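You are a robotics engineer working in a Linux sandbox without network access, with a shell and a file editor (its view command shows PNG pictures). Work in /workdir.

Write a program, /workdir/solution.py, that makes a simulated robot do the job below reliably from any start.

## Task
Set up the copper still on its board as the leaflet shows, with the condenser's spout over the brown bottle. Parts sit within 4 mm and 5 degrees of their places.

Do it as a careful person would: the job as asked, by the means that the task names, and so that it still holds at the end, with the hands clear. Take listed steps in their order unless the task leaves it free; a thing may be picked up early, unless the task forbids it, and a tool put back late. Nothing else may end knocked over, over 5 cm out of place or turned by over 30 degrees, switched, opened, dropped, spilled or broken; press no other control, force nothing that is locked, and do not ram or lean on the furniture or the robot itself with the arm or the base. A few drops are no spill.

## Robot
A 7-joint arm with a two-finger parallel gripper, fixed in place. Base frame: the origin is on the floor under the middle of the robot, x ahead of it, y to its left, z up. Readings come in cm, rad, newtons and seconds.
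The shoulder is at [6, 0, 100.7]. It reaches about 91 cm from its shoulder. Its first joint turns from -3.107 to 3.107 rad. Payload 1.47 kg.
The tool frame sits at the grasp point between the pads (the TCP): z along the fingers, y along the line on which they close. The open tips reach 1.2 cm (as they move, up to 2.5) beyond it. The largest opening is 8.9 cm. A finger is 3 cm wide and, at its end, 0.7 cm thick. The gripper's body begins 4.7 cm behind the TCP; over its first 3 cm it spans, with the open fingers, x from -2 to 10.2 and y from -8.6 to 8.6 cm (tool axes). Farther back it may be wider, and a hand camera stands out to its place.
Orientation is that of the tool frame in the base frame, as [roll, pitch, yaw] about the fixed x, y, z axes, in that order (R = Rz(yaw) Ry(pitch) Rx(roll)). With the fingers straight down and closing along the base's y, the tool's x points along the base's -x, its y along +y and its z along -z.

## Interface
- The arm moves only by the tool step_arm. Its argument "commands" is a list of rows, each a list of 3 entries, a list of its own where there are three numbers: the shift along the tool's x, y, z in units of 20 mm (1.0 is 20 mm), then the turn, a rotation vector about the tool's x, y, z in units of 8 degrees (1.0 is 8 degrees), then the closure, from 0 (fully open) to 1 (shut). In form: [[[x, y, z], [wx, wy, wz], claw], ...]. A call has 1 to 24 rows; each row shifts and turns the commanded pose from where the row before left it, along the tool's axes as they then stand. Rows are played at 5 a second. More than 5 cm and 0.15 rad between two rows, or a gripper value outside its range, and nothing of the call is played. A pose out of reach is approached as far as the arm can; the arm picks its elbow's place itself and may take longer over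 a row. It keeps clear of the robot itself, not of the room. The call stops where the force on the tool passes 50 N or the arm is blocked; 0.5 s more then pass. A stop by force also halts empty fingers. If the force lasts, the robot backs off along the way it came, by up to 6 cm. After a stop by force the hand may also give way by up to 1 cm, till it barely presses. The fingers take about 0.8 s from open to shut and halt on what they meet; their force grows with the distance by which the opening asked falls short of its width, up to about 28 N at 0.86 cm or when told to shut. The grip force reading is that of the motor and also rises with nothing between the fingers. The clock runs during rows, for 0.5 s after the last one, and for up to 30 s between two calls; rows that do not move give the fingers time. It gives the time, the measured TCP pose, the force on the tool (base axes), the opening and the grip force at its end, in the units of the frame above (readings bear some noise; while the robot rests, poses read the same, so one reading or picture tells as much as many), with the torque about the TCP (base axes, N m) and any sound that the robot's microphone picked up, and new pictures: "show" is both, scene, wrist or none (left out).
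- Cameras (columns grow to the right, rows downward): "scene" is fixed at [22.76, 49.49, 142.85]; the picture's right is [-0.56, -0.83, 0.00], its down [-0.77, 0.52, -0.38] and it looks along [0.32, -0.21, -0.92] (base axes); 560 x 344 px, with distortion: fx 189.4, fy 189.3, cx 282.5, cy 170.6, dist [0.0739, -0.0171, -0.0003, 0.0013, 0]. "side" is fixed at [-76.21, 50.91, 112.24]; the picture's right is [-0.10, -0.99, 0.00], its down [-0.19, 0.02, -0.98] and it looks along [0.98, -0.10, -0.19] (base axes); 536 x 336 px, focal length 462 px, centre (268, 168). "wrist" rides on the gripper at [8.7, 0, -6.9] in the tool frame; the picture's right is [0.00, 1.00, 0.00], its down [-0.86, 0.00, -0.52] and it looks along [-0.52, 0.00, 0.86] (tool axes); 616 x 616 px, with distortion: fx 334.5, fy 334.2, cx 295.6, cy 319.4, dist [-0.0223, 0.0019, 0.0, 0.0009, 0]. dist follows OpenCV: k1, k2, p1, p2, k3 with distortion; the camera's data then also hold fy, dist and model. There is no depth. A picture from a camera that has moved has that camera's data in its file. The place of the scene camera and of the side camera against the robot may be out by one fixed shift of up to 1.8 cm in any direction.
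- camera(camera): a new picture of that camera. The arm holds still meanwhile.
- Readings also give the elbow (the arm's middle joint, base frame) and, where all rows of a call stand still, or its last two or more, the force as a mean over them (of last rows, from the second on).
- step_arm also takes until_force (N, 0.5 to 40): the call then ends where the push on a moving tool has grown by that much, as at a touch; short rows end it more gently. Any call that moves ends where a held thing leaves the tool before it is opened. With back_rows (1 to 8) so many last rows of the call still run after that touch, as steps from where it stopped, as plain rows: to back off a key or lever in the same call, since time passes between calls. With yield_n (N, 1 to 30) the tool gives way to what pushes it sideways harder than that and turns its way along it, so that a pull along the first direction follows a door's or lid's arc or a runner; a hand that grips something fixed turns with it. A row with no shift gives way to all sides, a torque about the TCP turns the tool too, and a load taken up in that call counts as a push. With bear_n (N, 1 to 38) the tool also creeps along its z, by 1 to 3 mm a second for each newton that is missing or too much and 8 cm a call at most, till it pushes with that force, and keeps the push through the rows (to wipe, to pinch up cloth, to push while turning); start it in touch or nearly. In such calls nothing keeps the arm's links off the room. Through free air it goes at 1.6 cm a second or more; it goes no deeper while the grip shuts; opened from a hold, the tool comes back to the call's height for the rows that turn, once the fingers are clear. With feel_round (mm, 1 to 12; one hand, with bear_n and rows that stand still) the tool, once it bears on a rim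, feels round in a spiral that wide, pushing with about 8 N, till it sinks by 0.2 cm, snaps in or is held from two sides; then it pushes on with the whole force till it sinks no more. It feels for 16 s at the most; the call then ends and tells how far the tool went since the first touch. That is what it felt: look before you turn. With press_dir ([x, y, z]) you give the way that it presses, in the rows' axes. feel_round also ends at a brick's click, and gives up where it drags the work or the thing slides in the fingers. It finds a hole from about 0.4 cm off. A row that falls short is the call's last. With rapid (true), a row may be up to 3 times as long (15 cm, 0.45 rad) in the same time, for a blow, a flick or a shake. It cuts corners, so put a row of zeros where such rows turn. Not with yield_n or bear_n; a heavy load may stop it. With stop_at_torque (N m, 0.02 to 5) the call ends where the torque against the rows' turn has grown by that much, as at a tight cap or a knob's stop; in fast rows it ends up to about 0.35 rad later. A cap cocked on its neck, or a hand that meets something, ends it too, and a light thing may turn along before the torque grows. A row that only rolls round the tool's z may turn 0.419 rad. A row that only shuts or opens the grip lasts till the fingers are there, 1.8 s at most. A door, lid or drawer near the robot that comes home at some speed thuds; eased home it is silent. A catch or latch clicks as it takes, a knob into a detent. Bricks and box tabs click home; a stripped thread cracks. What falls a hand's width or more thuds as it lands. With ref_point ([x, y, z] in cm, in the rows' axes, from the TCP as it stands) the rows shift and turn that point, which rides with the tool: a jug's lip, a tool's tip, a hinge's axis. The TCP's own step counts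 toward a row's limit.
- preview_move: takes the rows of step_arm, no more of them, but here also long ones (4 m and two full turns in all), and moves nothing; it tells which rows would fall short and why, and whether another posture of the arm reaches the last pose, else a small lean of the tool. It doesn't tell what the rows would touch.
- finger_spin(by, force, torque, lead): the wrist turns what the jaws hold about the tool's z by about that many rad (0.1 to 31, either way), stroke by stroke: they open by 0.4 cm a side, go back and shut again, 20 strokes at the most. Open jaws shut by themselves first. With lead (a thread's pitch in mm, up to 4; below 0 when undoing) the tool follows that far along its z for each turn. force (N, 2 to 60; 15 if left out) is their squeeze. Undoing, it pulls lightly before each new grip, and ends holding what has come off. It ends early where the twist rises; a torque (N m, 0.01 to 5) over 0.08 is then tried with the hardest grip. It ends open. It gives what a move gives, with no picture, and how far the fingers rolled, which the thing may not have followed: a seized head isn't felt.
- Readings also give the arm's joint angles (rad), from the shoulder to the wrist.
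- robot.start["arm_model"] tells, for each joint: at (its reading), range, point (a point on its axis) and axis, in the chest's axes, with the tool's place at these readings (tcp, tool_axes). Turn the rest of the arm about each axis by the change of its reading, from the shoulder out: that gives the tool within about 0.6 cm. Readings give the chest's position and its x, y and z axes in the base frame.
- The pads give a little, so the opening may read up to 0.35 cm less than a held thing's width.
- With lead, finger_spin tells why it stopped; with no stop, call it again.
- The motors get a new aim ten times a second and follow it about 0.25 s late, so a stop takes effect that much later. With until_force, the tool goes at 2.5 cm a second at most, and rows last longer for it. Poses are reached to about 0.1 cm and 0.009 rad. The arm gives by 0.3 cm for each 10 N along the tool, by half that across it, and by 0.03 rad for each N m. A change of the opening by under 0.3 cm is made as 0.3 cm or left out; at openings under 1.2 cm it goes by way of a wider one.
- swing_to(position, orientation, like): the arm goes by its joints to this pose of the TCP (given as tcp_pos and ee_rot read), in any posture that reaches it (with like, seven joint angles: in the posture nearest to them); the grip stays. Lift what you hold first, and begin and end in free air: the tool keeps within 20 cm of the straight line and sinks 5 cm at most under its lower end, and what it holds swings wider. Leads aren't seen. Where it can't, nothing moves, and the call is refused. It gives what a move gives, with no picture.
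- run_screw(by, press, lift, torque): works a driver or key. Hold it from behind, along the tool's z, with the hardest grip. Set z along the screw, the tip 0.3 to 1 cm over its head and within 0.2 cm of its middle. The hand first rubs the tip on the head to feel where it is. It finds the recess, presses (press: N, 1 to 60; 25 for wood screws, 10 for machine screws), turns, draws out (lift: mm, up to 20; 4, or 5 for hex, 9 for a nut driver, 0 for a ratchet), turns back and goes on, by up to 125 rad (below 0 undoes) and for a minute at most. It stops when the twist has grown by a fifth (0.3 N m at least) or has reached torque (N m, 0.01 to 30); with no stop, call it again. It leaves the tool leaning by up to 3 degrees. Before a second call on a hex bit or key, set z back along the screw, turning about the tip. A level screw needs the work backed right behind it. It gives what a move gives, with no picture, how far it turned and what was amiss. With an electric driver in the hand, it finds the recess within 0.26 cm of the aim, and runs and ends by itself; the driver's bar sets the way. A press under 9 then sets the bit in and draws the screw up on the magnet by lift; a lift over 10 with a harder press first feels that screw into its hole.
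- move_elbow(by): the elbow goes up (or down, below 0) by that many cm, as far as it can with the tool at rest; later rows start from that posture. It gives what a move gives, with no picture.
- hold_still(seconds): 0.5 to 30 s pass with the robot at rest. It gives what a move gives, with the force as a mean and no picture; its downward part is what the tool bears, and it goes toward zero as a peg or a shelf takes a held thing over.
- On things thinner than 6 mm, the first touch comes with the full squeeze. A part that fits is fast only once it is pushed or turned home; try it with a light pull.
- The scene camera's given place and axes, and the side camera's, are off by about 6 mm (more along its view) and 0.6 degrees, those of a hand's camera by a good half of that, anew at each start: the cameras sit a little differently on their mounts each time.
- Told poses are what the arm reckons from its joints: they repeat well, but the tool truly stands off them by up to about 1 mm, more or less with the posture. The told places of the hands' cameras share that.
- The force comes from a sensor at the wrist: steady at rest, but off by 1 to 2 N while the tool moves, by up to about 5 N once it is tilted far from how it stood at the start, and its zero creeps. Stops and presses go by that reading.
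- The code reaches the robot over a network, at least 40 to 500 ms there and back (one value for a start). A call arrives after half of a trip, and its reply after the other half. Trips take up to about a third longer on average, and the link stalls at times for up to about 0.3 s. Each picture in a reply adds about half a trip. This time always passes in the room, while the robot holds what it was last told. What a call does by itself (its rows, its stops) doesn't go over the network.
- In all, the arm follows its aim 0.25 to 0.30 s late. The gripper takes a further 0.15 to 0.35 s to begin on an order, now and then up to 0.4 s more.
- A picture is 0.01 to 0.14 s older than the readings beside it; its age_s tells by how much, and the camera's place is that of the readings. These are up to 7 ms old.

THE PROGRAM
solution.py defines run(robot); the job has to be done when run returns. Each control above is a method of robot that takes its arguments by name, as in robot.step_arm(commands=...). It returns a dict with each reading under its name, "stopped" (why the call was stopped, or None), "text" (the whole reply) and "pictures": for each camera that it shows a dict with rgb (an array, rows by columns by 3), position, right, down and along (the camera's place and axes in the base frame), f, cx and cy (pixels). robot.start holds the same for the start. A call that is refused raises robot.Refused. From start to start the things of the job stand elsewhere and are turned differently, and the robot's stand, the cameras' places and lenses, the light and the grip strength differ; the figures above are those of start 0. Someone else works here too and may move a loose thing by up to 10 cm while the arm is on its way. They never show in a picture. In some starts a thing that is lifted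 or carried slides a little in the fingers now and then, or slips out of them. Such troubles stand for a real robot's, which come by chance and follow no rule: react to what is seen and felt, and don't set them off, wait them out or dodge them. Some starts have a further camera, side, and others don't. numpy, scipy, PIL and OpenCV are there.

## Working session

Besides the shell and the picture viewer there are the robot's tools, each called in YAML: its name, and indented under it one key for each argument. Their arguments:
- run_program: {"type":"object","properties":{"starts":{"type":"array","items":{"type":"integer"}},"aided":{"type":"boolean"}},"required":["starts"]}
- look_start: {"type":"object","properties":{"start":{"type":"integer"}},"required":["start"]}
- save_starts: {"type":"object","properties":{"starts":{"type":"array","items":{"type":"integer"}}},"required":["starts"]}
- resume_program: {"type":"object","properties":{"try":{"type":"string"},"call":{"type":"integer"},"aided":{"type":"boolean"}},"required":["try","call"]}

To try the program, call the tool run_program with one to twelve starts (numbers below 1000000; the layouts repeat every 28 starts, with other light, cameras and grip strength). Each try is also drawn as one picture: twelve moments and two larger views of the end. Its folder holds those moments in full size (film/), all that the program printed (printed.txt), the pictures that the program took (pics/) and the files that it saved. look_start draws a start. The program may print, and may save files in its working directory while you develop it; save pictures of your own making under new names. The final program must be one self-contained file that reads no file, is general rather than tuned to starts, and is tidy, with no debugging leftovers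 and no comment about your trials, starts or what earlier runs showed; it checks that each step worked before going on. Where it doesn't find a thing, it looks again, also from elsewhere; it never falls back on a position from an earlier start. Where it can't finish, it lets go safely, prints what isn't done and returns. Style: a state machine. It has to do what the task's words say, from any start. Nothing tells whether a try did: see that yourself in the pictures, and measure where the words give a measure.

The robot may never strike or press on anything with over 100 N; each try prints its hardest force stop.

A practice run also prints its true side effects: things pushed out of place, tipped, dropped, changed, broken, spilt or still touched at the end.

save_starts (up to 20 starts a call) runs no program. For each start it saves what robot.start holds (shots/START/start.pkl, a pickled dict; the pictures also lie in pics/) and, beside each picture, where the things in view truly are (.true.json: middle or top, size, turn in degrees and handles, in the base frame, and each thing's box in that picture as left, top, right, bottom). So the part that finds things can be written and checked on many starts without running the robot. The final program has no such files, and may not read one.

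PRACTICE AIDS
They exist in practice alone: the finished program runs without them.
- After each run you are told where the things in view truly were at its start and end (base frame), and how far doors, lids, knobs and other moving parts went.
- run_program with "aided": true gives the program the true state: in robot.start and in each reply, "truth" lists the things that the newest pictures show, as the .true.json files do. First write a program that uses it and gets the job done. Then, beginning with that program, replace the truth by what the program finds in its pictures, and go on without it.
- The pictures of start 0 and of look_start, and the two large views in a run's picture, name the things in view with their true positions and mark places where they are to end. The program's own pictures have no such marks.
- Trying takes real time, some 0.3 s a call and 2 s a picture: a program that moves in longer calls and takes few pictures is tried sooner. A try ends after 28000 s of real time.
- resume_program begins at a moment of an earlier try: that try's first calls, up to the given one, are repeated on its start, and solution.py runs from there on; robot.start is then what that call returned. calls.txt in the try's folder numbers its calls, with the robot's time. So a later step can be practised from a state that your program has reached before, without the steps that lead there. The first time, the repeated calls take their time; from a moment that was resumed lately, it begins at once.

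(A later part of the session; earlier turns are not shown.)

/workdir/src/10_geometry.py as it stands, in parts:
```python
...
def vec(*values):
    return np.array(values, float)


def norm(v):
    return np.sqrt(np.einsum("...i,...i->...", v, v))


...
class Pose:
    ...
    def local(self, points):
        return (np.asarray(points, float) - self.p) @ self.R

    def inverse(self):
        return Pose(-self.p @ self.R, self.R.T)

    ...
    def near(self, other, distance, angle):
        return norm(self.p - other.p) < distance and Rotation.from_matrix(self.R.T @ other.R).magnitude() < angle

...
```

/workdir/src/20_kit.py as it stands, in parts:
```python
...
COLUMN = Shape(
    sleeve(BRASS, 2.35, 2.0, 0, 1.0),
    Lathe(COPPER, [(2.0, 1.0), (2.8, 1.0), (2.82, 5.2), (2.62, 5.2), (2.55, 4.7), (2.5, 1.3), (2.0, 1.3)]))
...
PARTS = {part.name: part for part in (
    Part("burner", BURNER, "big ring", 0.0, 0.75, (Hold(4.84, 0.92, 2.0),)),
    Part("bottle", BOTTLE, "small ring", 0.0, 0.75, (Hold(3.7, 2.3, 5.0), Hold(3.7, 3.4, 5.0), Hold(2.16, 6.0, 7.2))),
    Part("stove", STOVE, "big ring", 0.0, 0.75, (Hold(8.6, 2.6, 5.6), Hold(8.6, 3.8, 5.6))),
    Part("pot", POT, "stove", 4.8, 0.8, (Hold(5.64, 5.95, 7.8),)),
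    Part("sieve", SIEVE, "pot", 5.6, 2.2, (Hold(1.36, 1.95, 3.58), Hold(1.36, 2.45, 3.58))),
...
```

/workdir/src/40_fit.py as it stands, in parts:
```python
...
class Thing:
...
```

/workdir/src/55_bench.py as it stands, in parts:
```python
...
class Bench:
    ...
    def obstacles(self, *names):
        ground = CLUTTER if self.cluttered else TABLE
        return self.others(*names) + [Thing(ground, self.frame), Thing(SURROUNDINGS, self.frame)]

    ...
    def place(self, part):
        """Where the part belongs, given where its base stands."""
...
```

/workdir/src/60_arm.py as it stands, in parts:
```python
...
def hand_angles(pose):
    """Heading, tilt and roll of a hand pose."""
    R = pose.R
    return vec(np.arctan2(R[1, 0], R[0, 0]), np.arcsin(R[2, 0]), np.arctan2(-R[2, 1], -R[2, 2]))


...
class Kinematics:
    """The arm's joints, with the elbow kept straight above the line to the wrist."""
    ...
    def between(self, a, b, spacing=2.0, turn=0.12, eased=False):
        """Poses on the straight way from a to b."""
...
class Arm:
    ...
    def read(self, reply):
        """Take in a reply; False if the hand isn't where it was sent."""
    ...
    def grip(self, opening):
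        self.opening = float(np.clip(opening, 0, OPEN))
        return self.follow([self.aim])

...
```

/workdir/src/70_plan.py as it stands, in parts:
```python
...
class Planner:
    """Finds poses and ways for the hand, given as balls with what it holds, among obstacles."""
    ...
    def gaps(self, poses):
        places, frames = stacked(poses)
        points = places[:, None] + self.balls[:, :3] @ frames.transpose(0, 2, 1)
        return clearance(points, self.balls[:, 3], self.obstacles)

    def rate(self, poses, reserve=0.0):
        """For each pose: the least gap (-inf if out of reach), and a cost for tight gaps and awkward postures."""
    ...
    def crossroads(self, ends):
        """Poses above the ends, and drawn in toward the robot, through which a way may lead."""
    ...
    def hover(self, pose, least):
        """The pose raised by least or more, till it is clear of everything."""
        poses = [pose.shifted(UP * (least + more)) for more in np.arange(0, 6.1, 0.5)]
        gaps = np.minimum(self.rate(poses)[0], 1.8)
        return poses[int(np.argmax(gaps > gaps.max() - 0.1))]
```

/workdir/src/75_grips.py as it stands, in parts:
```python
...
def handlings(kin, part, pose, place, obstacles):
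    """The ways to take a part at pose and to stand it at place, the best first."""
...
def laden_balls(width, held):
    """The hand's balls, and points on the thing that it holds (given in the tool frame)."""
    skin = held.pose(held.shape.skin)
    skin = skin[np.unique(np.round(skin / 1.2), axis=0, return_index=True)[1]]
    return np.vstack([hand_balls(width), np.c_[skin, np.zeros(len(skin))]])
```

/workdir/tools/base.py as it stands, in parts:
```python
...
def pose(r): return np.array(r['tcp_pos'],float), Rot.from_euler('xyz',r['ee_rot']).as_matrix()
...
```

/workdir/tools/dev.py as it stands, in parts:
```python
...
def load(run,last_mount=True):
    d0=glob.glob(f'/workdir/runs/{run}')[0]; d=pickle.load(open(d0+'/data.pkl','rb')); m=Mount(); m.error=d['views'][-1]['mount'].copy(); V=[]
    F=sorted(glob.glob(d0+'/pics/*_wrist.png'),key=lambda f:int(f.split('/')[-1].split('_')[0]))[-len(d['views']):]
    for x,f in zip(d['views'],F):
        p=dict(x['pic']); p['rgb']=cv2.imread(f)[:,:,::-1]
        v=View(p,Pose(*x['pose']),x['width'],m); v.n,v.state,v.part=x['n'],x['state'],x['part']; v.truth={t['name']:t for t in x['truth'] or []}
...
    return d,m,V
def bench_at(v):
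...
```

```bash
cd /workdir; cat tools/dev.py tools/devtail.py tools/build.sh tools/brief.py tools/t_survey.py; cat /tmp/c1.py; ls; ls tries 2>/dev/null | tail -50
```

```text
import glob, pickle, sys, os, time, json
import numpy as np
np.set_printoptions(precision=2,suppress=True,linewidth=170)
for _f in sorted(glob.glob('/workdir/src/[0-8]*.py')): exec(compile(open(_f).read(),_f,'exec'))
def views1():
    m=Mount(); m.error=np.load('/workdir/tools/corr1.npy'); V=[]
    for f in sorted(glob.glob('/workdir/runs/006_start1/v_*.pkl'))+sorted(glob.glob('/workdir/runs/005_start1/v_*.pkl')):
        d=pickle.load(open(f,'rb')); w=[6.69,4.41,2.2,0][len(V)-24] if d['tag']=='claw' else 8.87
        v=View(d['pic'],Pose(d['pos'],Rotation.from_euler('xyz',d['rot']).as_matrix()),w,m); v.tag=d['tag']; V.append(v)
    return V
def overlay(v,things,size=300,centre=None,half=None,col=(0,255,0),gamma=0.8):
    P=[v.project(p(s.contour(p.local(v.pose.p))[0])) for s,p in things]; A=np.vstack(P) if P else np.zeros((1,2))
    c=(A.max(0)+A.min(0))/2 if centre is None else np.array(centre,float); h=max(np.ptp(A,axis=0).max()/2*1.15+4,12) if half is None else half
    k=size/(2*h); M=np.array([[-k,0,size/2+k*c[0]],[0,-k,size/2+k*c[1]]])
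    im=cv2.warpAffine(v.rgb[:,:,::-1].copy(),M,(size,size),flags=cv2.INTER_CUBIC); im=(255*(im/255.)**gamma).astype(np.uint8)
    for q in P:
        for u,ok in zip(q@M[:,:2].T+M[:,2],v.shows(q)):
            if abs(u).max()<5000: cv2.circle(im,tuple((u*16).round().astype(int).tolist()),14,col if ok else (0,0,255),-1,cv2.LINE_AA,4)
    return im
def sheet(ims,n,path='/workdir/view/a.jpg'):
    ims=list(ims)
    while len(ims)%n: ims.append(ims[0]*0)
    cv2.imwrite(path,np.vstack([np.hstack(ims[i:i+n]) for i in range(0,len(ims),n)]),[1,90])
def label(im,t):
    cv2.putText(im,str(t),(3,14),0,0.45,(0,0,0),3); cv2.putText(im,str(t),(3,14),0,0.45,(0,255,255),1); return im
def truth(s):
    out={}
    for f in glob.glob(f'/workdir/shots/{s}/pics/*.true.json'):
        j=json.load(open(f))
        for t in (j if isinstance(j,list) else j['things']): out[t['name']]=t
    return out
def table_frame(s):
    "pose of start-1-like table frame in the base frame of start s"
    t=truth(s)['swan neck pipe']
    yaw=rad(t['yaw']+90); c=np.array(t['centre'],float)
    R=rotation(UP*yaw)
    t1=truth(1)['swan neck pipe']
    return Pose(c-R@np.array(t1['centre']),R)
def survey(s,cal=True,aim=False):
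    f=sorted(glob.glob(f'/workdir/runs/00[89]_start{s}/data.pkl'))[-1]; d=pickle.load(open(f,'rb')); m=Mount(); V=[]
    c=f'/workdir/tools/mount{s}.npy'
    if cal and os.path.exists(c): m.error=np.load(c)
    for x in d['views']:
        v=View(x['pic'],Pose(*x['pose']),x['width'],m); v.tag=x['tag']
        if aim: v.told=Pose(*x['aim'])@Pose(*x['pose']).inverse()@v.told; v.update()
        V.append(v)
    return m,V
STARTS=[0,2,3,5,8,11,17,20,23,25,27]
NAMES={'spirit burner':BURNER,'receiver bottle':BOTTLE,'stove ring':STOVE,'copper pot':POT,'herb sieve':SIEVE,'herb column':COLUMN,'onion head':HEAD,'condenser cup':CUP,'cooling coil':COIL,'swan neck pipe':PIPE,'dial thermometer':DIAL}
def true_pose(t):
    n=t['name']; yaw=rad(t['yaw']); c=np.array(t['centre'],float); c[2]=t['foot_top_z'][0]
    if n=='condenser cup': c-=level(yaw,2.05)
    if n=='swan neck pipe': c-=level(yaw,5.8)
    return Pose.upright(c,yaw)
def true_things(s):
    T=truth(s); out={n:Thing(sh,true_pose(T[n])) for n,sh in NAMES.items()}
    out['board']=Thing(BOARD,table_frame(s)@Pose((48.3,-0.44,73))); out['rack']=Thing(RACK,out['swan neck pipe'].pose)
    return out
TRUE=dict(zip(PARTS,NAMES))
ALL={**{n:p.shape for n,p in PARTS.items()},**{n:f[0] for n,f in FITTINGS.items()},'leaflet':LEAFLET,'foot':LEAFLET_FOOT,'rack':RACK}
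def load(run,last_mount=True):
    d0=glob.glob(f'/workdir/runs/{run}')[0]; d=pickle.load(open(d0+'/data.pkl','rb')); m=Mount(); m.error=d['views'][-1]['mount'].copy(); V=[]
    F=sorted(glob.glob(d0+'/pics/*_wrist.png'),key=lambda f:int(f.split('/')[-1].split('_')[0]))[-len(d['views']):]
    for x,f in zip(d['views'],F):
        p=dict(x['pic']); p['rgb']=cv2.imread(f)[:,:,::-1]
        v=View(p,Pose(*x['pose']),x['width'],m); v.n,v.state,v.part=x['n'],x['state'],x['part']; v.truth={t['name']:t for t in x['truth'] or []}
        v.things={n:Thing(ALL[n],Pose(*q)) for n,q in x['things'].items() if n in ALL}; v.fixed=x.get("fixed"); v.held=x["held"] and Thing(PARTS[x['part']].shape,Pose(*x['held'])); V.append(v)
    return d,m,V
def bench_at(v):
    b=Bench(v.things['plank'].pose); b.things=dict(v.things); b.fixed=set(v.fixed or b.fixed); b.cluttered=False; return b
def whole(v,things=(),size=400,text=None):
    return label(overlay(v,[(t.shape,t.pose) for t in things],size,(308,308),308),text or '%d %s %s'%(v.n,v.state,v.part))


# ---- development recorder (not part of the program)
import pickle, time, traceback
np.set_printoptions(precision=2, suppress=True, linewidth=200)
TRUE = dict(zip(PARTS, ['spirit burner','receiver bottle','stove ring','copper pot','herb sieve','herb column','onion head','condenser cup','cooling coil','swan neck pipe','dial thermometer']))
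LOG = open('log.txt', 'w'); REC = dict(views=[], calls=[], truth={}); CUR = dict(state='', job=None)
def log(*a): print(*a, file=LOG, flush=True)
def true_foot(name):
    t = REC['truth'].get(TRUE.get(name))
    if not t: return None
    c = vec(*t['centre']); c[2] = t['foot_top_z'][0]
    return c - level(rad(t['yaw']), {'cup': 2.05, 'pipe': 5.8}.get(name, 0)), t.get('tilt'), t['yaw']
class Recorder:
    def __init__(self, robot): self.robot, self.start, self.Refused, self.n, self.t = robot, robot.start, robot.Refused, 0, 0; self.note(robot.start)
    def note(self, r):
        self.t = r.get('time_s', self.t)
        for t in r.get('truth') or []: REC['truth'][t['name']] = t
    def __getattr__(self, name):
        def call(**k):
            try: r = getattr(self.robot, name)(**k)
            except self.Refused as e: log('    REFUSED', name, str(e)[:200]); raise
            self.n += 1; self.note(r); job = CUR['job']
            if name == 'camera':
                p = dict(r['pictures']['wrist']); p['rgb'] = None
                REC['views'].append(dict(n=self.n, pic=p, state=CUR['state'], part=job.part and job.part.name, pose=(job.arm.pose.p, job.arm.pose.R), width=job.arm.width, truth=r.get('truth'), held=job.held and (job.held.pose.p, job.held.pose.R), things=dump(job), fixed=job.bench and set(job.bench.fixed), mount=job.arm.mount.error.copy()))
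                return r
            P = Pose(r['tcp_pos'], Rotation.from_euler('xyz', r['ee_rot']).as_matrix()); A = Pose(k['position'], Rotation.from_euler('xyz', k['orientation']).as_matrix()) if name == 'swing_to' else job.arm.aim
            extra = [l for l in r['text'].split('\n') if not l.startswith(('time_s', 'tcp_pos', 'ee_rot', 'wrist_force', 'torque', 'grip_', 'joint', 'elbow', 'chest')) and l.strip()]
            REC['calls'].append(dict(n=self.n, name=name, state=CUR['state'], pose=(P.p, P.R), aim=(A.p, A.R), joints=r['joint angles'], force=r['wrist_force'], width=r['grip_width'], stopped=r['stopped'], extra=extra, until=k.get('until_force'), rows=len(k.get('commands', [])), held=bool(job.held)))
            off = not P.near(A, 0.35, 0.035)
            if r.get('stopped') or off or any(w in r['text'] for w in ('thud', 'click', 'sound')):
                log('    #%d %s' % (self.n, name), 'until', k.get('until_force'), 'off', P.p - A.p, 'F', np.array(r['wrist_force']), 'w', r['grip_width'], 'foot %.2f' % ((P @ job.held.pose).p[2] - job.bench.frame.p[2]) if job.held else '', '|', ' / '.join(extra).replace('the force on the tool changed by as much as was asked', 'touch')[:150])
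            if name == 'swing_to' and CUR['state'] != 'find_board': log('    #%d swing' % self.n, job.arm.joints[:3], '->', np.array(r['joint angles'][:3]))
            return r
        return call
def dump(job): return {n: (t.pose.p, t.pose.R) for n, t in job.bench.things.items()} if job.bench else {}
def traced(name):
    f = getattr(Job, name)
    def g(self):
        CUR['state'] = name; t = time.process_time(); before = self.held
        try: nxt = f(self)
        except Exception: log(traceback.format_exc()); raise
        x = ''
        def err(n, pose):
            tf = true_foot(n)
            return '%s lean %.0f %s' % (n, np.degrees(pose.lean), '' if tf is None else 'err %s tilt %s yaw %.0f' % (pose.p - tf[0], tf[1], np.degrees(wrap(pose.yaw - rad(tf[2])))))
        p = self.part and self.part.name
        if name == 'identify': x = 'missing %s fallen %s' % ([q.name for q in self.bench.missing()], [(n, round(np.degrees(t.pose.lean))) for n, t in self.bench.things.items() if n in PARTS and t.pose.lean > .05])
        if name == 'choose' and nxt == self.approach: x = '%s %scost %.1f hand %s' % (p, 'PARK ' * self.parking, self.grip.cost, np.degrees(hand_angles(self.bench.things[p].pose @ self.grip.hand)).round())
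        if name in ('approach', 'reach', 'check') and p in self.bench.things: x = err(p, self.bench.things[p].pose) + ' at %s' % self.bench.frame.local(self.bench.things[p].pose.p)
        if name == 'grasp': x = 'w %.2f' % self.arm.width
        if name in ('align', 'seat') and self.held and before is not self.held: x = 'refit %s ' % (self.held.pose.p - before.pose.p)
        if name == 'align' and self.held: x += err(p, self.arm.pose @ self.held.pose) + ' '.join(' | ' + err(n, self.bench.things[n].pose) for n in self.bench.bases(self.part) if n in self.bench.things)
        if name == 'seat' and self.held: x += 'off %s' % (self.arm.pose.p - self.seated_hand().p)
        if nxt == self.look_again: x += ' missing %s' % [q.name for q in self.bench.missing()]
        if nxt == self.give_up: x += ' ' + self.problem
        log('%4d %5.0fs %-9s cpu %4.1f -> %s %s' % (self.arm.robot.n, self.arm.robot.t, name, time.process_time() - t, nxt and nxt.__name__, x))
        return nxt
    g.__name__ = name; setattr(Job, name, g)
for _n in STATES: hasattr(Job, _n) and traced(_n)
def run(robot):
    job = CUR['job'] = Job(Recorder(robot))
    try: job.run()
    finally:
        REC['start'] = {k: v for k, v in robot.start.items() if k != 'pictures'}; REC['things'] = dump(job); pickle.dump(REC, open('data.pkl', 'wb'))
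#!/bin/sh
# build.sh [final]
cd /workdir
if [ "$1" = final ]; then cat src/*.py > solution.py; else
(cat src/[1-8]*.py; echo; echo 'STATES="find_board survey look_again identify choose approach reach grasp lift dropped carry align set_aside seat release check inspect give_up withdraw report".split()'; cat tools/devtail.py) > solution.py; fi
python -m py_compile solution.py
import sys,glob,re
normal={('find_board','survey'),('survey','identify'),('choose','approach'),('choose','choose'),('choose','inspect'),('approach','reach'),('reach','grasp'),('grasp','lift'),('lift','carry'),('carry','align'),('align','seat'),('seat','release'),('release','check'),('check','choose'),('inspect','withdraw'),('withdraw','report'),('report','None'),('dropped','look_again'),('look_again','identify'),('lift','set_aside'),('set_aside','seat')}
mx=int(sys.argv[2]) if len(sys.argv)>2 else 14
for d in sorted(glob.glob('/workdir/runs/%s*'%sys.argv[1]),key=lambda d:int(d.split('start')[-1])):
    L=open(d+'/log.txt').read().split('\n'); out=[]; part=''; touches=[]; sw=0; last=0; end=''
    for l in L:
        m=re.match(r'\s*(\d+)\s+(\d+)s (\w+)\s+cpu\s+\S+ -> (\w+) ?(.*)',l)
        if m:
            if m[3]=='choose' and m[4]=='approach': part=m[5].split(' ')[0]
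            if m[3]=='seat' and len(touches)>1: out.append('   %s touches %s'%(part,' '.join(touches)))
            if m[3]=='seat': touches=[]
            slow=m[3]=='check' and int(m[1])-last>1 and part!='cup'
            if ((m[3],m[4]) not in normal and m[5]!='missing [] fallen []') or 'refit' in m[5] or 'PARK' in m[5] or slow: out.append('%s %s %s>%s %s'%(m[1],part,m[3],m[4],m[5].split(' | ')[0][:110]))
            last=int(m[1]); end=m[2]
        elif ' swing [' in l: sw+=1
        elif 'until 7' in l and 'left the' not in l: touches.append(re.search(r'foot (\S+)',l)[1])
        elif l.strip(): out.append(l[:200])
    print('==',d.split('/')[-1],'calls',last,'t',end,'swings',sw,open(d+'/printed.txt').read().strip()[:150]); out and print(*out[:mx],sep='\n')
exec(open('/workdir/tools/dev.py').read())
for s in STARTS:
    m,V=survey(s); T=true_things(s); t=time.time()
    f=find_board(V[:3],73.6,V[1].pose.p); b=Bench(f); t1=time.time(); b.measure_fixtures(V); t2=time.time(); D=b.search(V[3:]); out=[]
    for (n,sh),p in zip(NAMES.items(),PARTS):
        th=b.things.get(p)
        if th is None: out.append(p+' MISSING '+str([(round(norm(x.centre-truth(s)[n]['centre']),1),round(np.degrees(x.pose.lean)),round(match(x,V[3:],b.others()),2)) for q,x in D if q.name==p][:4])); continue
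        tr=truth(s)[n]; e=norm(th.pose.p-T[n].pose.p) if tr['tilt']<5 else norm(th.centre-tr['centre'])
        out.append('%s %.1f/%d'%(p[:4],e,100*match(th,V[3:],b.others(p)))+(' y%.0f'%np.degrees(wrap(th.pose.yaw-T[n].pose.yaw)) if PARTS[p].keyed else '')+(' lean%.0f(%d)'%(np.degrees(th.pose.lean),tr['tilt']) if th.pose.lean>.02 or tr['tilt']>2 else ''))
    print('%2d'%s,*out,'%.0f %.0f %.0f'%(t1-t,t2-t1,time.time()-t2))
exec(open('/workdir/tools/dev.py').read())
for r in ['016_start2','016_start9']:
    d,m,V=load(r); kin=Kinematics(d['start'])
    v=[v for v in V if v.state=='reach' and v.part=='column'][0]; b=bench_at(v); part=PARTS['column']
    h=handlings(kin,part,b.things['column'].pose,b.place(part),b.obstacles('column'))[0]
    print(r,np.degrees([h.grip.heading,h.grip.tilt]),h.cost,np.degrees(hand_angles(h.goal@h.grip.hand)))
    held=Thing(COLUMN,v.tool.inverse()@b.things.pop('column').pose); pl=Planner(kin,laden_balls(5.6,held),b.obstacles())
    hand=h.goal@held.pose.inverse(); hv=pl.hover(hand,3); names=list(b.things)+['table','surr']
    print('hover',hv.p-hand.p,pl.rate([hv]),[(names[i],g.round(1)) for i,g in enumerate(pl.gaps([hv])[:,0]) if g<2])
    hd=hand_angles(hv)[0]
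    print(pl.rate([hv.shifted(level(hd,-back)+level(hd+np.pi/2,aside)+UP*up) for back in (-3,1,5,9) for aside in (-7,-3,3,7) for up in (0,4)],0.3)[0])
    c=[c for c in d['calls'] if c['state']=='lift' and c['n']>v.n][0]; st=Pose(*c['aim']); print('start',st.p-v.tool.p,[(names[i],g.round(2)) for i,g in enumerate(pl.gaps([st])[:,0]) if g<2])
    print(pl.route(st,hv.shifted(UP*4)))
for r in sorted(glob.glob('/workdir/runs/016*')):
    d=pickle.load(open(r+'/data.pkl','rb')); kin=Kinematics(d['start']); C=d['calls'][5:]
    J=np.array([c['joints'] for c in C]); I=kin.solve(np.array([c['pose'][0] for c in C]),np.array([c['pose'][1] for c in C]))[0]
    E=norm(kin.forward(J)[2][:,3]-kin.forward(I)[2][:,3]); lim=np.minimum(J-kin.range[:,0],kin.range[:,1]-J).min(0)
    print(r[-8:],'elbow off',np.percentile(E,[50,90,99,100]),'limits',lim,'j2',np.percentile(J[:,1],[0,10,50]))
print([(c['n'],*np.round(c['joints'][:3],2).tolist()) for c in C[10:60]])
__pycache__
pics
runs
shots
solution.py
src
start0
tools
view
```

```bash
cd /workdir; cat > /tmp/c2.py <<'E'
exec(open('/workdir/tools/dev.py').read())
for r in ['016_start2','016_start9','016_start8']:
    d,m,V=load(r); kin=Kinematics(d['start'])
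    v=[v for v in V if v.state=='reach' and v.part=='column'][0]; b=bench_at(v); part=PARTS['column']
    h=handlings(kin,part,b.things['column'].pose,b.place(part),b.obstacles('column'))[0]
    print(r,np.degrees([h.grip.heading,h.grip.tilt]),h.cost,np.degrees(hand_angles(h.goal@h.grip.hand)), b.frame.local(b.things['column'].pose.p), b.frame.local(kin.shoulder))
    held=Thing(COLUMN,v.tool.inverse()@b.things.pop('column').pose); pl=Planner(kin,laden_balls(5.6,held),b.obstacles())
    hand=h.goal@held.pose.inverse(); hv=pl.hover(hand,3); names=list(b.things)+['table','surr']
    c=[c for c in d['calls'] if c['state']=='lift' and c['n']>v.n][0]; st=Pose(*c['aim']); print('start',np.degrees(hand_angles(st)),[(names[i],g.round(2)) for i,g in enumerate(pl.gaps([st])[:,0]) if g<2])
    N=pl.crossroads([st,hv]); G=pl.rate(N)[0]
    for n,g in zip(N,G):
        if g>0.8 and norm(n.p-st.p)<30:
            P=kin.between(st,n,1.5); gg=pl.gaps(P); print('  ',b.frame.R.T@(n.p-st.p),np.degrees(hand_angles(n)).round(),g.round(1),names[gg.min(1).argmin()],gg.min().round(1), pl.rate(P)[0].min().round(1))
E
python /tmp/c2.py
```

```text
016_start2 [320.  20.] 1.3274765096846977 [54.87 20.   -0.  ] [12.86 18.63  0.  ] [-54.06  -3.93  27.72]
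start [ 4.87 20.   -0.  ] [('leaflet', np.float64(1.81)), ('table', np.float64(0.8)), ('surr', np.float64(1.79))]
   [-3.67  3.08 13.16] [ 5. 20. -0.] 1.9 surr -2.2 -2.2
   [0. 0. 0.] [ 5. 20. -0.] 0.8 table 0.8 0.8
   [-6.63 -2.25  8.49] [ 5. 20. -0.] 1.3 leaflet -0.9 -0.9
   [-6.63 -2.25  8.49] [55. 20. -0.] 1.3 surr -1.2 -1.2
   [-6.63 -2.25 13.49] [ 5. 20. -0.] 2.8 surr -1.2 -1.2
   [-6.63 -2.25 13.49] [55. 20. -0.] 3.0 surr -2.2 -2.2
   [-6.63 -2.25 13.49] [64. 15. -0.] 2.4 surr -2.3 -2.3
   [-15.15  -5.14  13.49] [ 5. 20. -0.] 1.4 leaflet -0.9 -0.9
   [-15.15  -5.14  13.49] [55. 20. -0.] 1.8 leaflet 0.3 0.3
   [-15.15  -5.14  13.49] [64. 15. -0.] 1.7 surr 0.2 0.2
   [-6.63 -2.25 18.49] [ 5. 20. -0.] 3.0 surr -1.7 -1.7
   [-6.63 -2.25 18.49] [55. 20. -0.] 3.0 surr -2.7 -2.7
   [-6.63 -2.25 18.49] [64. 15. -0.] 3.0 surr -2.8 -2.8
   [-15.15  -5.14  18.49] [ 5. 20. -0.] 3.0 leaflet -0.9 -0.9
   [-15.15  -5.14  18.49] [55. 20. -0.] 3.0 surr -0.4 -0.4
   [-15.15  -5.14  18.49] [64. 15. -0.] 3.0 surr -0.7 -0.7
   [-6.63 -2.25 23.49] [ 5. 20. -0.] 3.0 surr -2.1 -2.1
   [-6.63 -2.25 23.49] [55. 20. -0.] 3.0 surr -3.0 -3.0
   [-6.63 -2.25 23.49] [64. 15. -0.] 3.0 surr -3.1 -3.1
   [-15.15  -5.14  23.49] [ 5. 20. -0.] 3.0 leaflet -0.8 -0.8
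   [-15.15  -5.14  23.49] [55. 20. -0.] 3.0 surr -1.1 -1.1
   [-15.15  -5.14  23.49] [64. 15. -0.] 3.0 surr -1.2 -1.2
   [-6.63 -2.25 28.49] [ 5. 20. -0.] 3.0 surr -2.4 -2.4
   [-6.63 -2.25 28.49] [55. 20. -0.] 3.0 surr -3.1 -3.1
   [-6.63 -2.25 28.49] [64. 15. -0.] 3.0 surr -3.3 -3.3
   [-14.43 -11.73  19.64] [55. 20. -0.] 3.0 leaflet -1.7 -1.7
   [-13.07 -11.49  18.89] [55. 20. -0.] 3.0 leaflet -1.8 -1.8
   [-13.07 -11.49  22.89] [55. 20. -0.] 3.0 leaflet -1.7 -1.7
   [-13.07 -11.49  15.89] [55. 20. -0.] 1.8 leaflet -2.1 -2.1
   [-13.07 -11.49  15.89] [ 5. 20. -0.] 1.7 leaflet -2.3 -2.3
   [-13.07 -11.49  15.89] [57. 15. -0.] 1.4 leaflet -2.1 -2.1
   [-19.92 -12.92  15.89] [55. 20. -0.] 3.0 leaflet -1.6 -1.6
   [-19.92 -12.92  15.89] [ 5. 20. -0.] 3.0 leaflet -1.7 -1.7
   [-19.92 -12.92  15.89] [57. 15. -0.] 3.0 leaflet -1.7 -1.7
   [-13.07 -11.49  18.49] [55. 20. -0.] 3.0 leaflet -1.9 -1.9
   [-13.07 -11.49  18.49] [ 5. 20. -0.] 3.0 leaflet -2.2 -2.2
   [-13.07 -11.49  18.49] [57. 15. -0.] 3.0 leaflet -2.0 -2.0
   [-13.07 -11.49  23.49] [55. 20. -0.] 3.0 leaflet -1.6 -1.6
   [-13.07 -11.49  23.49] [ 5. 20. -0.] 3.0 leaflet -1.8 -1.8
   [-13.07 -11.49  23.49] [57. 15. -0.] 3.0 leaflet -2.0 -2.0
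016_start9 [ 0. 20.] 1.1819040856983793 [54.96 20.   -0.  ] [12.37 17.33  0.  ] [-49.08  -4.06  27.75]
start [44.96 20.   -0.  ] [('leaflet', np.float64(1.95)), ('table', np.float64(0.77)), ('surr', np.float64(1.03))]
   [-4.79  0.   13.16] [45. 20. -0.] 2.2 surr -2.6 -2.6
   [-6.61 -2.31  8.52] [45. 20. -0.] 1.6 surr -0.8 -0.8
   [-6.61 -2.31  8.52] [55. 20.  0.] 1.7 surr -0.8 -0.8
   [-6.61 -2.31  8.52] [64. 15. -0.] 1.1 surr -1.0 -1.0
   [-0.    0.   13.52] [45. 20. -0.] 1.0 surr -3.3 -3.3
   [-0.    0.   13.52] [55. 20.  0.] 1.1 surr -3.4 -3.4
   [-6.61 -2.31 13.52] [45. 20. -0.] 3.0 surr -2.0 -2.0
   [-6.61 -2.31 13.52] [55. 20.  0.] 3.0 surr -2.0 -2.0
   [-6.61 -2.31 13.52] [64. 15. -0.] 2.7 surr -2.2 -2.2
   [-6.61 -2.31 18.52] [45. 20. -0.] 3.0 surr -2.6 -2.6
   [-6.61 -2.31 18.52] [55. 20.  0.] 3.0 surr -2.6 -2.6
   [-6.61 -2.31 18.52] [64. 15. -0.] 3.0 surr -2.8 -2.8
   [-15.11  -5.27  18.52] [45. 20. -0.] 3.0 surr -0.5 -0.5
   [-15.11  -5.27  18.52] [55. 20.  0.] 3.0 surr -0.5 -0.5
   [-15.11  -5.27  18.52] [64. 15. -0.] 3.0 surr -0.7 -0.7
   [-6.61 -2.31 23.52] [45. 20. -0.] 3.0 surr -3.0 -3.0
   [-6.61 -2.31 23.52] [55. 20.  0.] 3.0 surr -3.0 -3.0
   [-6.61 -2.31 23.52] [64. 15. -0.] 3.0 surr -3.1 -3.1
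   [-15.11  -5.27  23.52] [45. 20. -0.] 3.0 surr -1.2 -1.2
   [-15.11  -5.27  23.52] [55. 20.  0.] 3.0 surr -1.2 -1.2
   [-15.11  -5.27  23.52] [64. 15. -0.] 3.0 surr -1.2 -1.2
   [-0.    0.   28.52] [45. 20. -0.] 1.0 surr -3.5 -3.5
   [-0.    0.   28.52] [55. 20.  0.] 1.1 surr -3.5 -3.5
   [-6.61 -2.31 28.52] [45. 20. -0.] 3.0 surr -3.3 -3.3
   [-6.61 -2.31 28.52] [55. 20.  0.] 3.0 surr -3.3 -3.3
   [-6.61 -2.31 28.52] [64. 15. -0.] 3.0 surr -3.3 -3.3
   [-13.69 -10.41  19.68] [55. 20.  0.] 3.0 surr -1.1 -1.1
   [-15.03 -10.65  23.44] [55. 20.  0.] 3.0 surr -1.2 -1.2
   [-12.36 -10.16  18.92] [55. 20.  0.] 3.0 surr -1.3 -1.3
   [-12.36 -10.16  22.92] [55. 20.  0.] 3.0 surr -1.7 -1.7
   [-12.36 -10.16  15.92] [55. 20.  0.] 1.8 surr -0.8 -0.8
   [-12.36 -10.16  15.92] [45. 20. -0.] 1.8 surr -0.8 -0.8
   [-12.36 -10.16  15.92] [58. 15. -0.] 1.5 surr -0.9 -0.9
   [-19.18 -11.73  15.92] [55. 20.  0.] 3.0 pot -0.9 -0.9
   [-19.18 -11.73  15.92] [45. 20. -0.] 3.0 sieve -1.0 -1.0
   [-19.18 -11.73  15.92] [58. 15. -0.] 3.0 pot -0.9 -0.9
   [-12.36 -10.16  18.52] [55. 20.  0.] 3.0 surr -1.3 -1.3
   [-12.36 -10.16  18.52] [45. 20. -0.] 3.0 surr -1.3 -1.3
   [-12.36 -10.16  18.52] [58. 15. -0.] 3.0 surr -1.4 -1.4
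   [-19.18 -11.73  18.52] [55. 20.  0.] 3.0 pot -0.5 -0.5
   [-19.18 -11.73  18.52] [45. 20. -0.] 3.0 pot -0.5 -0.5
   [-19.18 -11.73  18.52] [58. 15. -0.] 3.0 sieve -0.5 -0.5
   [-12.36 -10.16  23.52] [55. 20.  0.] 3.0 surr -1.7 -1.7
   [-12.36 -10.16  23.52] [45. 20. -0.] 3.0 surr -1.7 -1.7
   [-12.36 -10.16  23.52] [58. 15. -0.] 3.0 surr -2.0 -2.0
016_start8 [320.  20.] 1.559987430864645 [44.98 20.   -0.  ] [13.16 15.34  0.  ] [-49.06   6.07  27.73]
start [ 4.98 20.   -0.  ] [('leaflet', np.float64(1.61)), ('table', np.float64(0.8)), ('surr', np.float64(1.5))]
   [-3.67  3.08 13.16] [ 5. 20. -0.] 1.6 surr -2.5 -2.5
   [-6.92 -1.04  8.49] [ 5. 20. -0.] 1.4 surr -0.2 -0.2
   [-6.92 -1.04  8.49] [45. 20.  0.] 1.2 surr -1.1 -1.1
   [-6.92 -1.04 13.49] [ 5. 20. -0.] 3.0 surr -1.2 -1.2
   [-6.92 -1.04 13.49] [45. 20.  0.] 3.0 surr -2.2 -2.2
   [-6.92 -1.04 13.49] [54. 15. -0.] 2.2 surr -2.3 -2.3
   [-15.82  -2.38  13.49] [ 5. 20. -0.] 1.3 leaflet -0.2 -0.2
   [-15.82  -2.38  13.49] [45. 20.  0.] 1.4 pot -0.3 -0.3
   [-15.82  -2.38  13.49] [54. 15. -0.] 1.5 pot -0.3 -0.3
   [-6.92 -1.04 18.49] [ 5. 20. -0.] 3.0 surr -1.9 -1.9
   [-6.92 -1.04 18.49] [45. 20.  0.] 3.0 surr -2.7 -2.7
   [-6.92 -1.04 18.49] [54. 15. -0.] 3.0 surr -2.9 -2.9
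   [-15.82  -2.38  18.49] [ 5. 20. -0.] 3.0 leaflet -0.2 -0.2
   [-15.82  -2.38  18.49] [45. 20.  0.] 3.0 surr -0.5 -0.5
   [-15.82  -2.38  18.49] [54. 15. -0.] 3.0 surr -0.7 -0.7
   [-6.92 -1.04 23.49] [ 5. 20. -0.] 3.0 surr -2.3 -2.3
   [-6.92 -1.04 23.49] [45. 20.  0.] 3.0 surr -3.0 -3.0
   [-6.92 -1.04 23.49] [54. 15. -0.] 3.0 surr -3.2 -3.2
   [-15.82  -2.38  23.49] [ 5. 20. -0.] 3.0 surr -0.8 -0.8
   [-15.82  -2.38  23.49] [45. 20.  0.] 3.0 surr -1.1 -1.1
   [-15.82  -2.38  23.49] [54. 15. -0.] 3.0 surr -1.2 -1.2
   [ 0.   -0.   28.49] [ 5. 20. -0.] 1.6 surr -3.3 -3.3
   [-6.92 -1.04 28.49] [ 5. 20. -0.] 3.0 surr -2.7 -2.7
   [-6.92 -1.04 28.49] [45. 20.  0.] 3.0 surr -3.2 -3.2
   [-6.92 -1.04 28.49] [54. 15. -0.] 3.0 surr -3.3 -3.3
   [-14.54  -8.19  19.64] [45. 20.  0.] 3.0 surr -1.0 -1.0
   [-15.92  -8.2   23.4 ] [45. 20.  0.] 3.0 surr -1.0 -1.0
   [-13.15  -8.19  18.89] [45. 20.  0.] 3.0 surr -1.2 -1.2
   [-13.15  -8.19  22.89] [45. 20.  0.] 3.0 surr -1.5 -1.5
   [-13.15  -8.19  15.89] [45. 20.  0.] 1.9 leaflet -1.1 -1.1
   [-13.15  -8.19  15.89] [ 5. 20. -0.] 1.8 leaflet -1.8 -1.8
   [-13.15  -8.19  15.89] [46. 15. -0.] 1.4 leaflet -1.2 -1.2
   [-20.15  -8.36  15.89] [45. 20.  0.] 3.0 pot -1.0 -1.0
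   [-20.15  -8.36  15.89] [ 5. 20. -0.] 3.0 leaflet -1.4 -1.4
   [-20.15  -8.36  15.89] [46. 15. -0.] 3.0 pot -1.0 -1.0
   [-13.15  -8.19  18.49] [45. 20.  0.] 3.0 surr -1.1 -1.1
   [-13.15  -8.19  18.49] [ 5. 20. -0.] 3.0 leaflet -1.7 -1.7
   [-13.15  -8.19  18.49] [46. 15. -0.] 3.0 surr -1.3 -1.3
   [-20.15  -8.36  18.49] [45. 20.  0.] 3.0 pot -0.7 -0.7
   [-20.15  -8.36  18.49] [ 5. 20. -0.] 3.0 leaflet -1.3 -1.3
   [-20.15  -8.36  18.49] [46. 15. -0.] 3.0 leaflet -0.9 -0.9
   [-13.15  -8.19  23.49] [45. 20.  0.] 3.0 surr -1.5 -1.5
   [-13.15  -8.19  23.49] [ 5. 20. -0.] 3.0 leaflet -1.7 -1.7
   [-13.15  -8.19  23.49] [46. 15. -0.] 3.0 surr -1.8 -1.8
```

```bash
cd /workdir; ls runs | tr '\n' ' '; cat > /tmp/c3.py <<'E'
exec(open('/workdir/tools/dev.py').read())
for r in sorted(glob.glob('/workdir/runs/01[456]*')):
    if not os.path.exists(r+'/data.pkl'): continue
    d=pickle.load(open(r+'/data.pkl','rb')); C=d.get('calls',[])
    for i,c in enumerate(C):
        P,A=Pose(*c['pose']),Pose(*c['aim']); lee=0.35+0.1*norm(vec(*c['force']))
        if not c['stopped'] and not P.near(A,lee,0.1*lee):
            print(r[-11:])
            for c in C[i-2:i+2]:
                P,A=Pose(*c['pose']),Pose(*c['aim']); print('   ',c['n'],c['name'],c['state'],c['rows'],c['until'],P.p-A.p,c['force'],c['width'],c['stopped'],c['extra'])
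E
python /tmp/c3.py | cut -c1-260 | head -60
```

```text
002_start1 004_start1 005_start1 006_start1 007_start1 008_start0 008_start3 009_start11 009_start14 009_start17 009_start2 009_start20 009_start23 009_start25 009_start27 009_start5 009_start8 010_start1 011_start1 012_start4 013_start4 014_start10 014_start11 014_start2 014_start5 014_start6 014_start7 014_start8 014_start9 015_start8 016_start1 016_start2 016_start27 016_start6 016_start8 016_start9 /016_start2
    248 step_arm seat 24 7.0 [-0.04  0.02  0.16] [0.6, 0.3, -0.7] 1.95 None []
    249 step_arm seat 20 7.0 [0.04 0.08 0.58] [-0.6, -1.1, 5.6] 1.95 None []
    250 step_arm release 1 None [0.03 0.07 0.59] [0.6, 0.3, 0.0] 3.47 None ['mean force: [0.64, 0.35, 0.17]']
    251 step_arm release 7 None [ 0.   -0.03 -0.41] [0.5, 0.9, 0.3] 3.47 None []
/016_start2
    250 step_arm release 1 None [0.03 0.07 0.59] [0.6, 0.3, 0.0] 3.47 None ['mean force: [0.64, 0.35, 0.17]']
    251 step_arm release 7 None [ 0.   -0.03 -0.41] [0.5, 0.9, 0.3] 3.47 None []
    253 step_arm approach 7 None [-0.03 -0.1  -0.44] [0.4, 0.4, 0.1] 3.2 None []
    254 step_arm approach 7 None [-0.02 -0.01  0.04] [0.2, 0.3, 0.2] 3.2 None []
/016_start6
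    178 step_arm seat 24 7.0 [-0.03  0.01  0.59] [-0.9, -1.4, 6.1] 1.9 None []
    179 step_arm seat 1 7.0 [-0.03  0.01  0.59] [-1.0, -1.2, 6.0] 1.9 None ['mean force: [-0.85, -1.23, 6.06]']
    180 step_arm release 1 None [-0.04  0.    0.6 ] [0.4, 0.0, 0.6] 3.57 None ['mean force: [0.28, 0.07, 0.63]']
    181 step_arm release 7 None [ 0.02 -0.   -0.56] [0.3, 0.2, 0.4] 3.57 None []
/016_start6
    179 step_arm seat 1 7.0 [-0.03  0.01  0.59] [-1.0, -1.2, 6.0] 1.9 None ['mean force: [-0.85, -1.23, 6.06]']
    180 step_arm release 1 None [-0.04  0.    0.6 ] [0.4, 0.0, 0.6] 3.57 None ['mean force: [0.28, 0.07, 0.63]']
    181 step_arm release 7 None [ 0.02 -0.   -0.56] [0.3, 0.2, 0.4] 3.57 None []
    183 step_arm approach 15 None [ 0.01 -0.03 -0.  ] [0.2, 0.1, 0.1] 7.34 None []
/016_start6
    280 step_arm seat 24 7.0 [-0.04 -0.01  0.15] [0.3, -0.2, -0.8] 1.97 None []
    281 step_arm seat 20 7.0 [-0.01  0.04  0.58] [-1.1, -1.5, 5.5] 1.97 None []
    282 step_arm release 1 None [-0.01  0.03  0.58] [0.3, -0.2, 0.4] 3.57 None ['mean force: [0.23, -0.18, 0.48]']
    283 step_arm release 6 None [-0.04 -0.06 -0.37] [0.1, 0.0, 0.2] 3.57 None []
/016_start6
    281 step_arm seat 20 7.0 [-0.01  0.04  0.58] [-1.1, -1.5, 5.5] 1.97 None []
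    282 step_arm release 1 None [-0.01  0.03  0.58] [0.3, -0.2, 0.4] 3.57 None ['mean force: [0.23, -0.18, 0.48]']
    283 step_arm release 6 None [-0.04 -0.06 -0.37] [0.1, 0.0, 0.2] 3.57 None []
    285 step_arm approach 8 None [ 0.03 -0.03  0.  ] [0.0, -0.2, 0.4] 3.16 None []
/016_start9
    185 step_arm seat 24 7.0 [-0.03  0.01  0.6 ] [-0.4, -0.5, 5.9] 5.68 None []
    186 step_arm seat 1 7.0 [-0.03  0.01  0.6 ] [-0.4, -0.4, 6.0] 5.68 None ['mean force: [-0.41, -0.47, 5.89]']
    187 step_arm release 1 None [-0.04 -0.01  0.61] [-0.1, 0.1, 0.1] 7.28 None ['mean force: [-0.11, 0.11, 0.34]']
    188 step_arm release 7 None [ 0.01 -0.05 -0.45] [-0.4, 0.3, 0.2] 7.28 None []
/016_start9
    186 step_arm seat 1 7.0 [-0.03  0.01  0.6 ] [-0.4, -0.4, 6.0] 5.68 None ['mean force: [-0.41, -0.47, 5.89]']
    187 step_arm release 1 None [-0.04 -0.01  0.61] [-0.1, 0.1, 0.1] 7.28 None ['mean force: [-0.11, 0.11, 0.34]']
    188 step_arm release 7 None [ 0.01 -0.05 -0.45] [-0.4, 0.3, 0.2] 7.28 None []
    190 step_arm approach 7 None [ 0.11  0.04 -0.08] [-0.3, 0.3, 0.2] 3.47 None []
```

```bash
cd /workdir; cat > /tmp/c4.py <<'E'
import glob,pickle,collections,re
c=collections.Counter()
for r in sorted(glob.glob('/workdir/runs/01*/data.pkl')):
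    d=pickle.load(open(r,'rb'))
    for x in d.get('calls',[]):
        if isinstance(x,dict): c[(re.sub(r'[-\d.]+','#',str(x.get('stopped'))),re.sub(r'[-\d.]+','#',' / '.join(x.get('extra',[])))[:300])]+=1
for k,v in c.most_common(): print(v,k)
E
python /tmp/c4.py; grep -h -i -E "short|reach\b.*out|blocked" runs/*/log.txt runs/*/printed.txt | grep -v "reach  " | cut -c1-250 | head
```

```text
1132 ('None', '')
223 ('None', 'mean force: [#, #, #]')
64 ("stopped in row #: the force on the tool changed by as much as was asked; the commanded pose now lies on the row's line, as far along as the tool got", "stopped in row #: the force on the tool changed by as much as was asked; the commanded pose now lies on the row's line, as far along as the tool got")
2 ('stopped in row #: the held thing left the tool; the commanded pose is now the measured one', 'stopped in row #: the held thing left the tool; the commanded pose is now the measured one')
1 ('stopped in row #: the held thing left the tool; the commanded pose is now the measured one', 'heard: thud / stopped in row #: the held thing left the tool; the commanded pose is now the measured one')
stopped stopped in row 12: the arm was blocked (hand on something outside); the commanded pose is now the measured one
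stopped stopped in row 3: the arm was blocked (hand on something outside); the commanded pose is now the measured one
out of reach, approached as far as the arm can: row 4 (row 4: joint 1, 7 at its end (1 is at the shoulder); short by 0.1 cm and 0.087 rad)
```

```bash
cd /workdir; grep -l "out of reach" runs/*/log.txt runs/*/printed.txt; for f in $(grep -l "out of reach" runs/*/log.txt runs/*/printed.txt); do grep -B6 -A14 "out of reach" $f | cut -c1-220 | head -50; done
```

```text
runs/015_start8/printed.txt
wrist_force: [-0.2, 0.4, -0.1]
torque: [-0.06, -0.02, -0.03]
grip_width: 8.88
grip_force: 0.0
joint angles: [3.061, -1.611, -0.799, 1.672, -1.461, 2.014, -3.061]
elbow: [35.61, 1.4, 103.18]
out of reach, approached as far as the arm can: row 4 (row 4: joint 1, 7 at its end (1 is at the shoulder); short by 0.1 cm and 0.087 rad)
joints allow a turn about the tool's z of: [6.283, 0.0]
chest position: [-0.01, -0.02, 100.69]
chest axes: [[1.0, 0.0, 0.0], [0.0, 1.0, 0.0], [0.0, 0.0, 1.0]]
up aim err [-0.18 -0.02 -0.05] [-92. -18.  -4.] j [ 3.06 -1.51 -0.81  1.6  -1.4   2.   -3.06] ik [0.76 0.04 0.   1.7  0.3  1.23 2.28] t 346.2 None | 
back aim err [ 0.46 -1.18 -0.59] [-92. -19.  -4.] j [ 3.06 -1.51 -0.81  1.61 -1.4   2.   -3.05] ik [0.76 0.04 0.   1.71 0.3  1.23 2.28] t 347.2 None | 
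elbow aim err [ 0.46 -1.18 -0.6 ] [-92. -18.  -4.] j [ 3.06 -1.51 -0.81  1.61 -1.4   2.   -3.06] ik [0.76 0.04 0.   1.7  0.3  1.23 2.28] t 348.1 None | 
```

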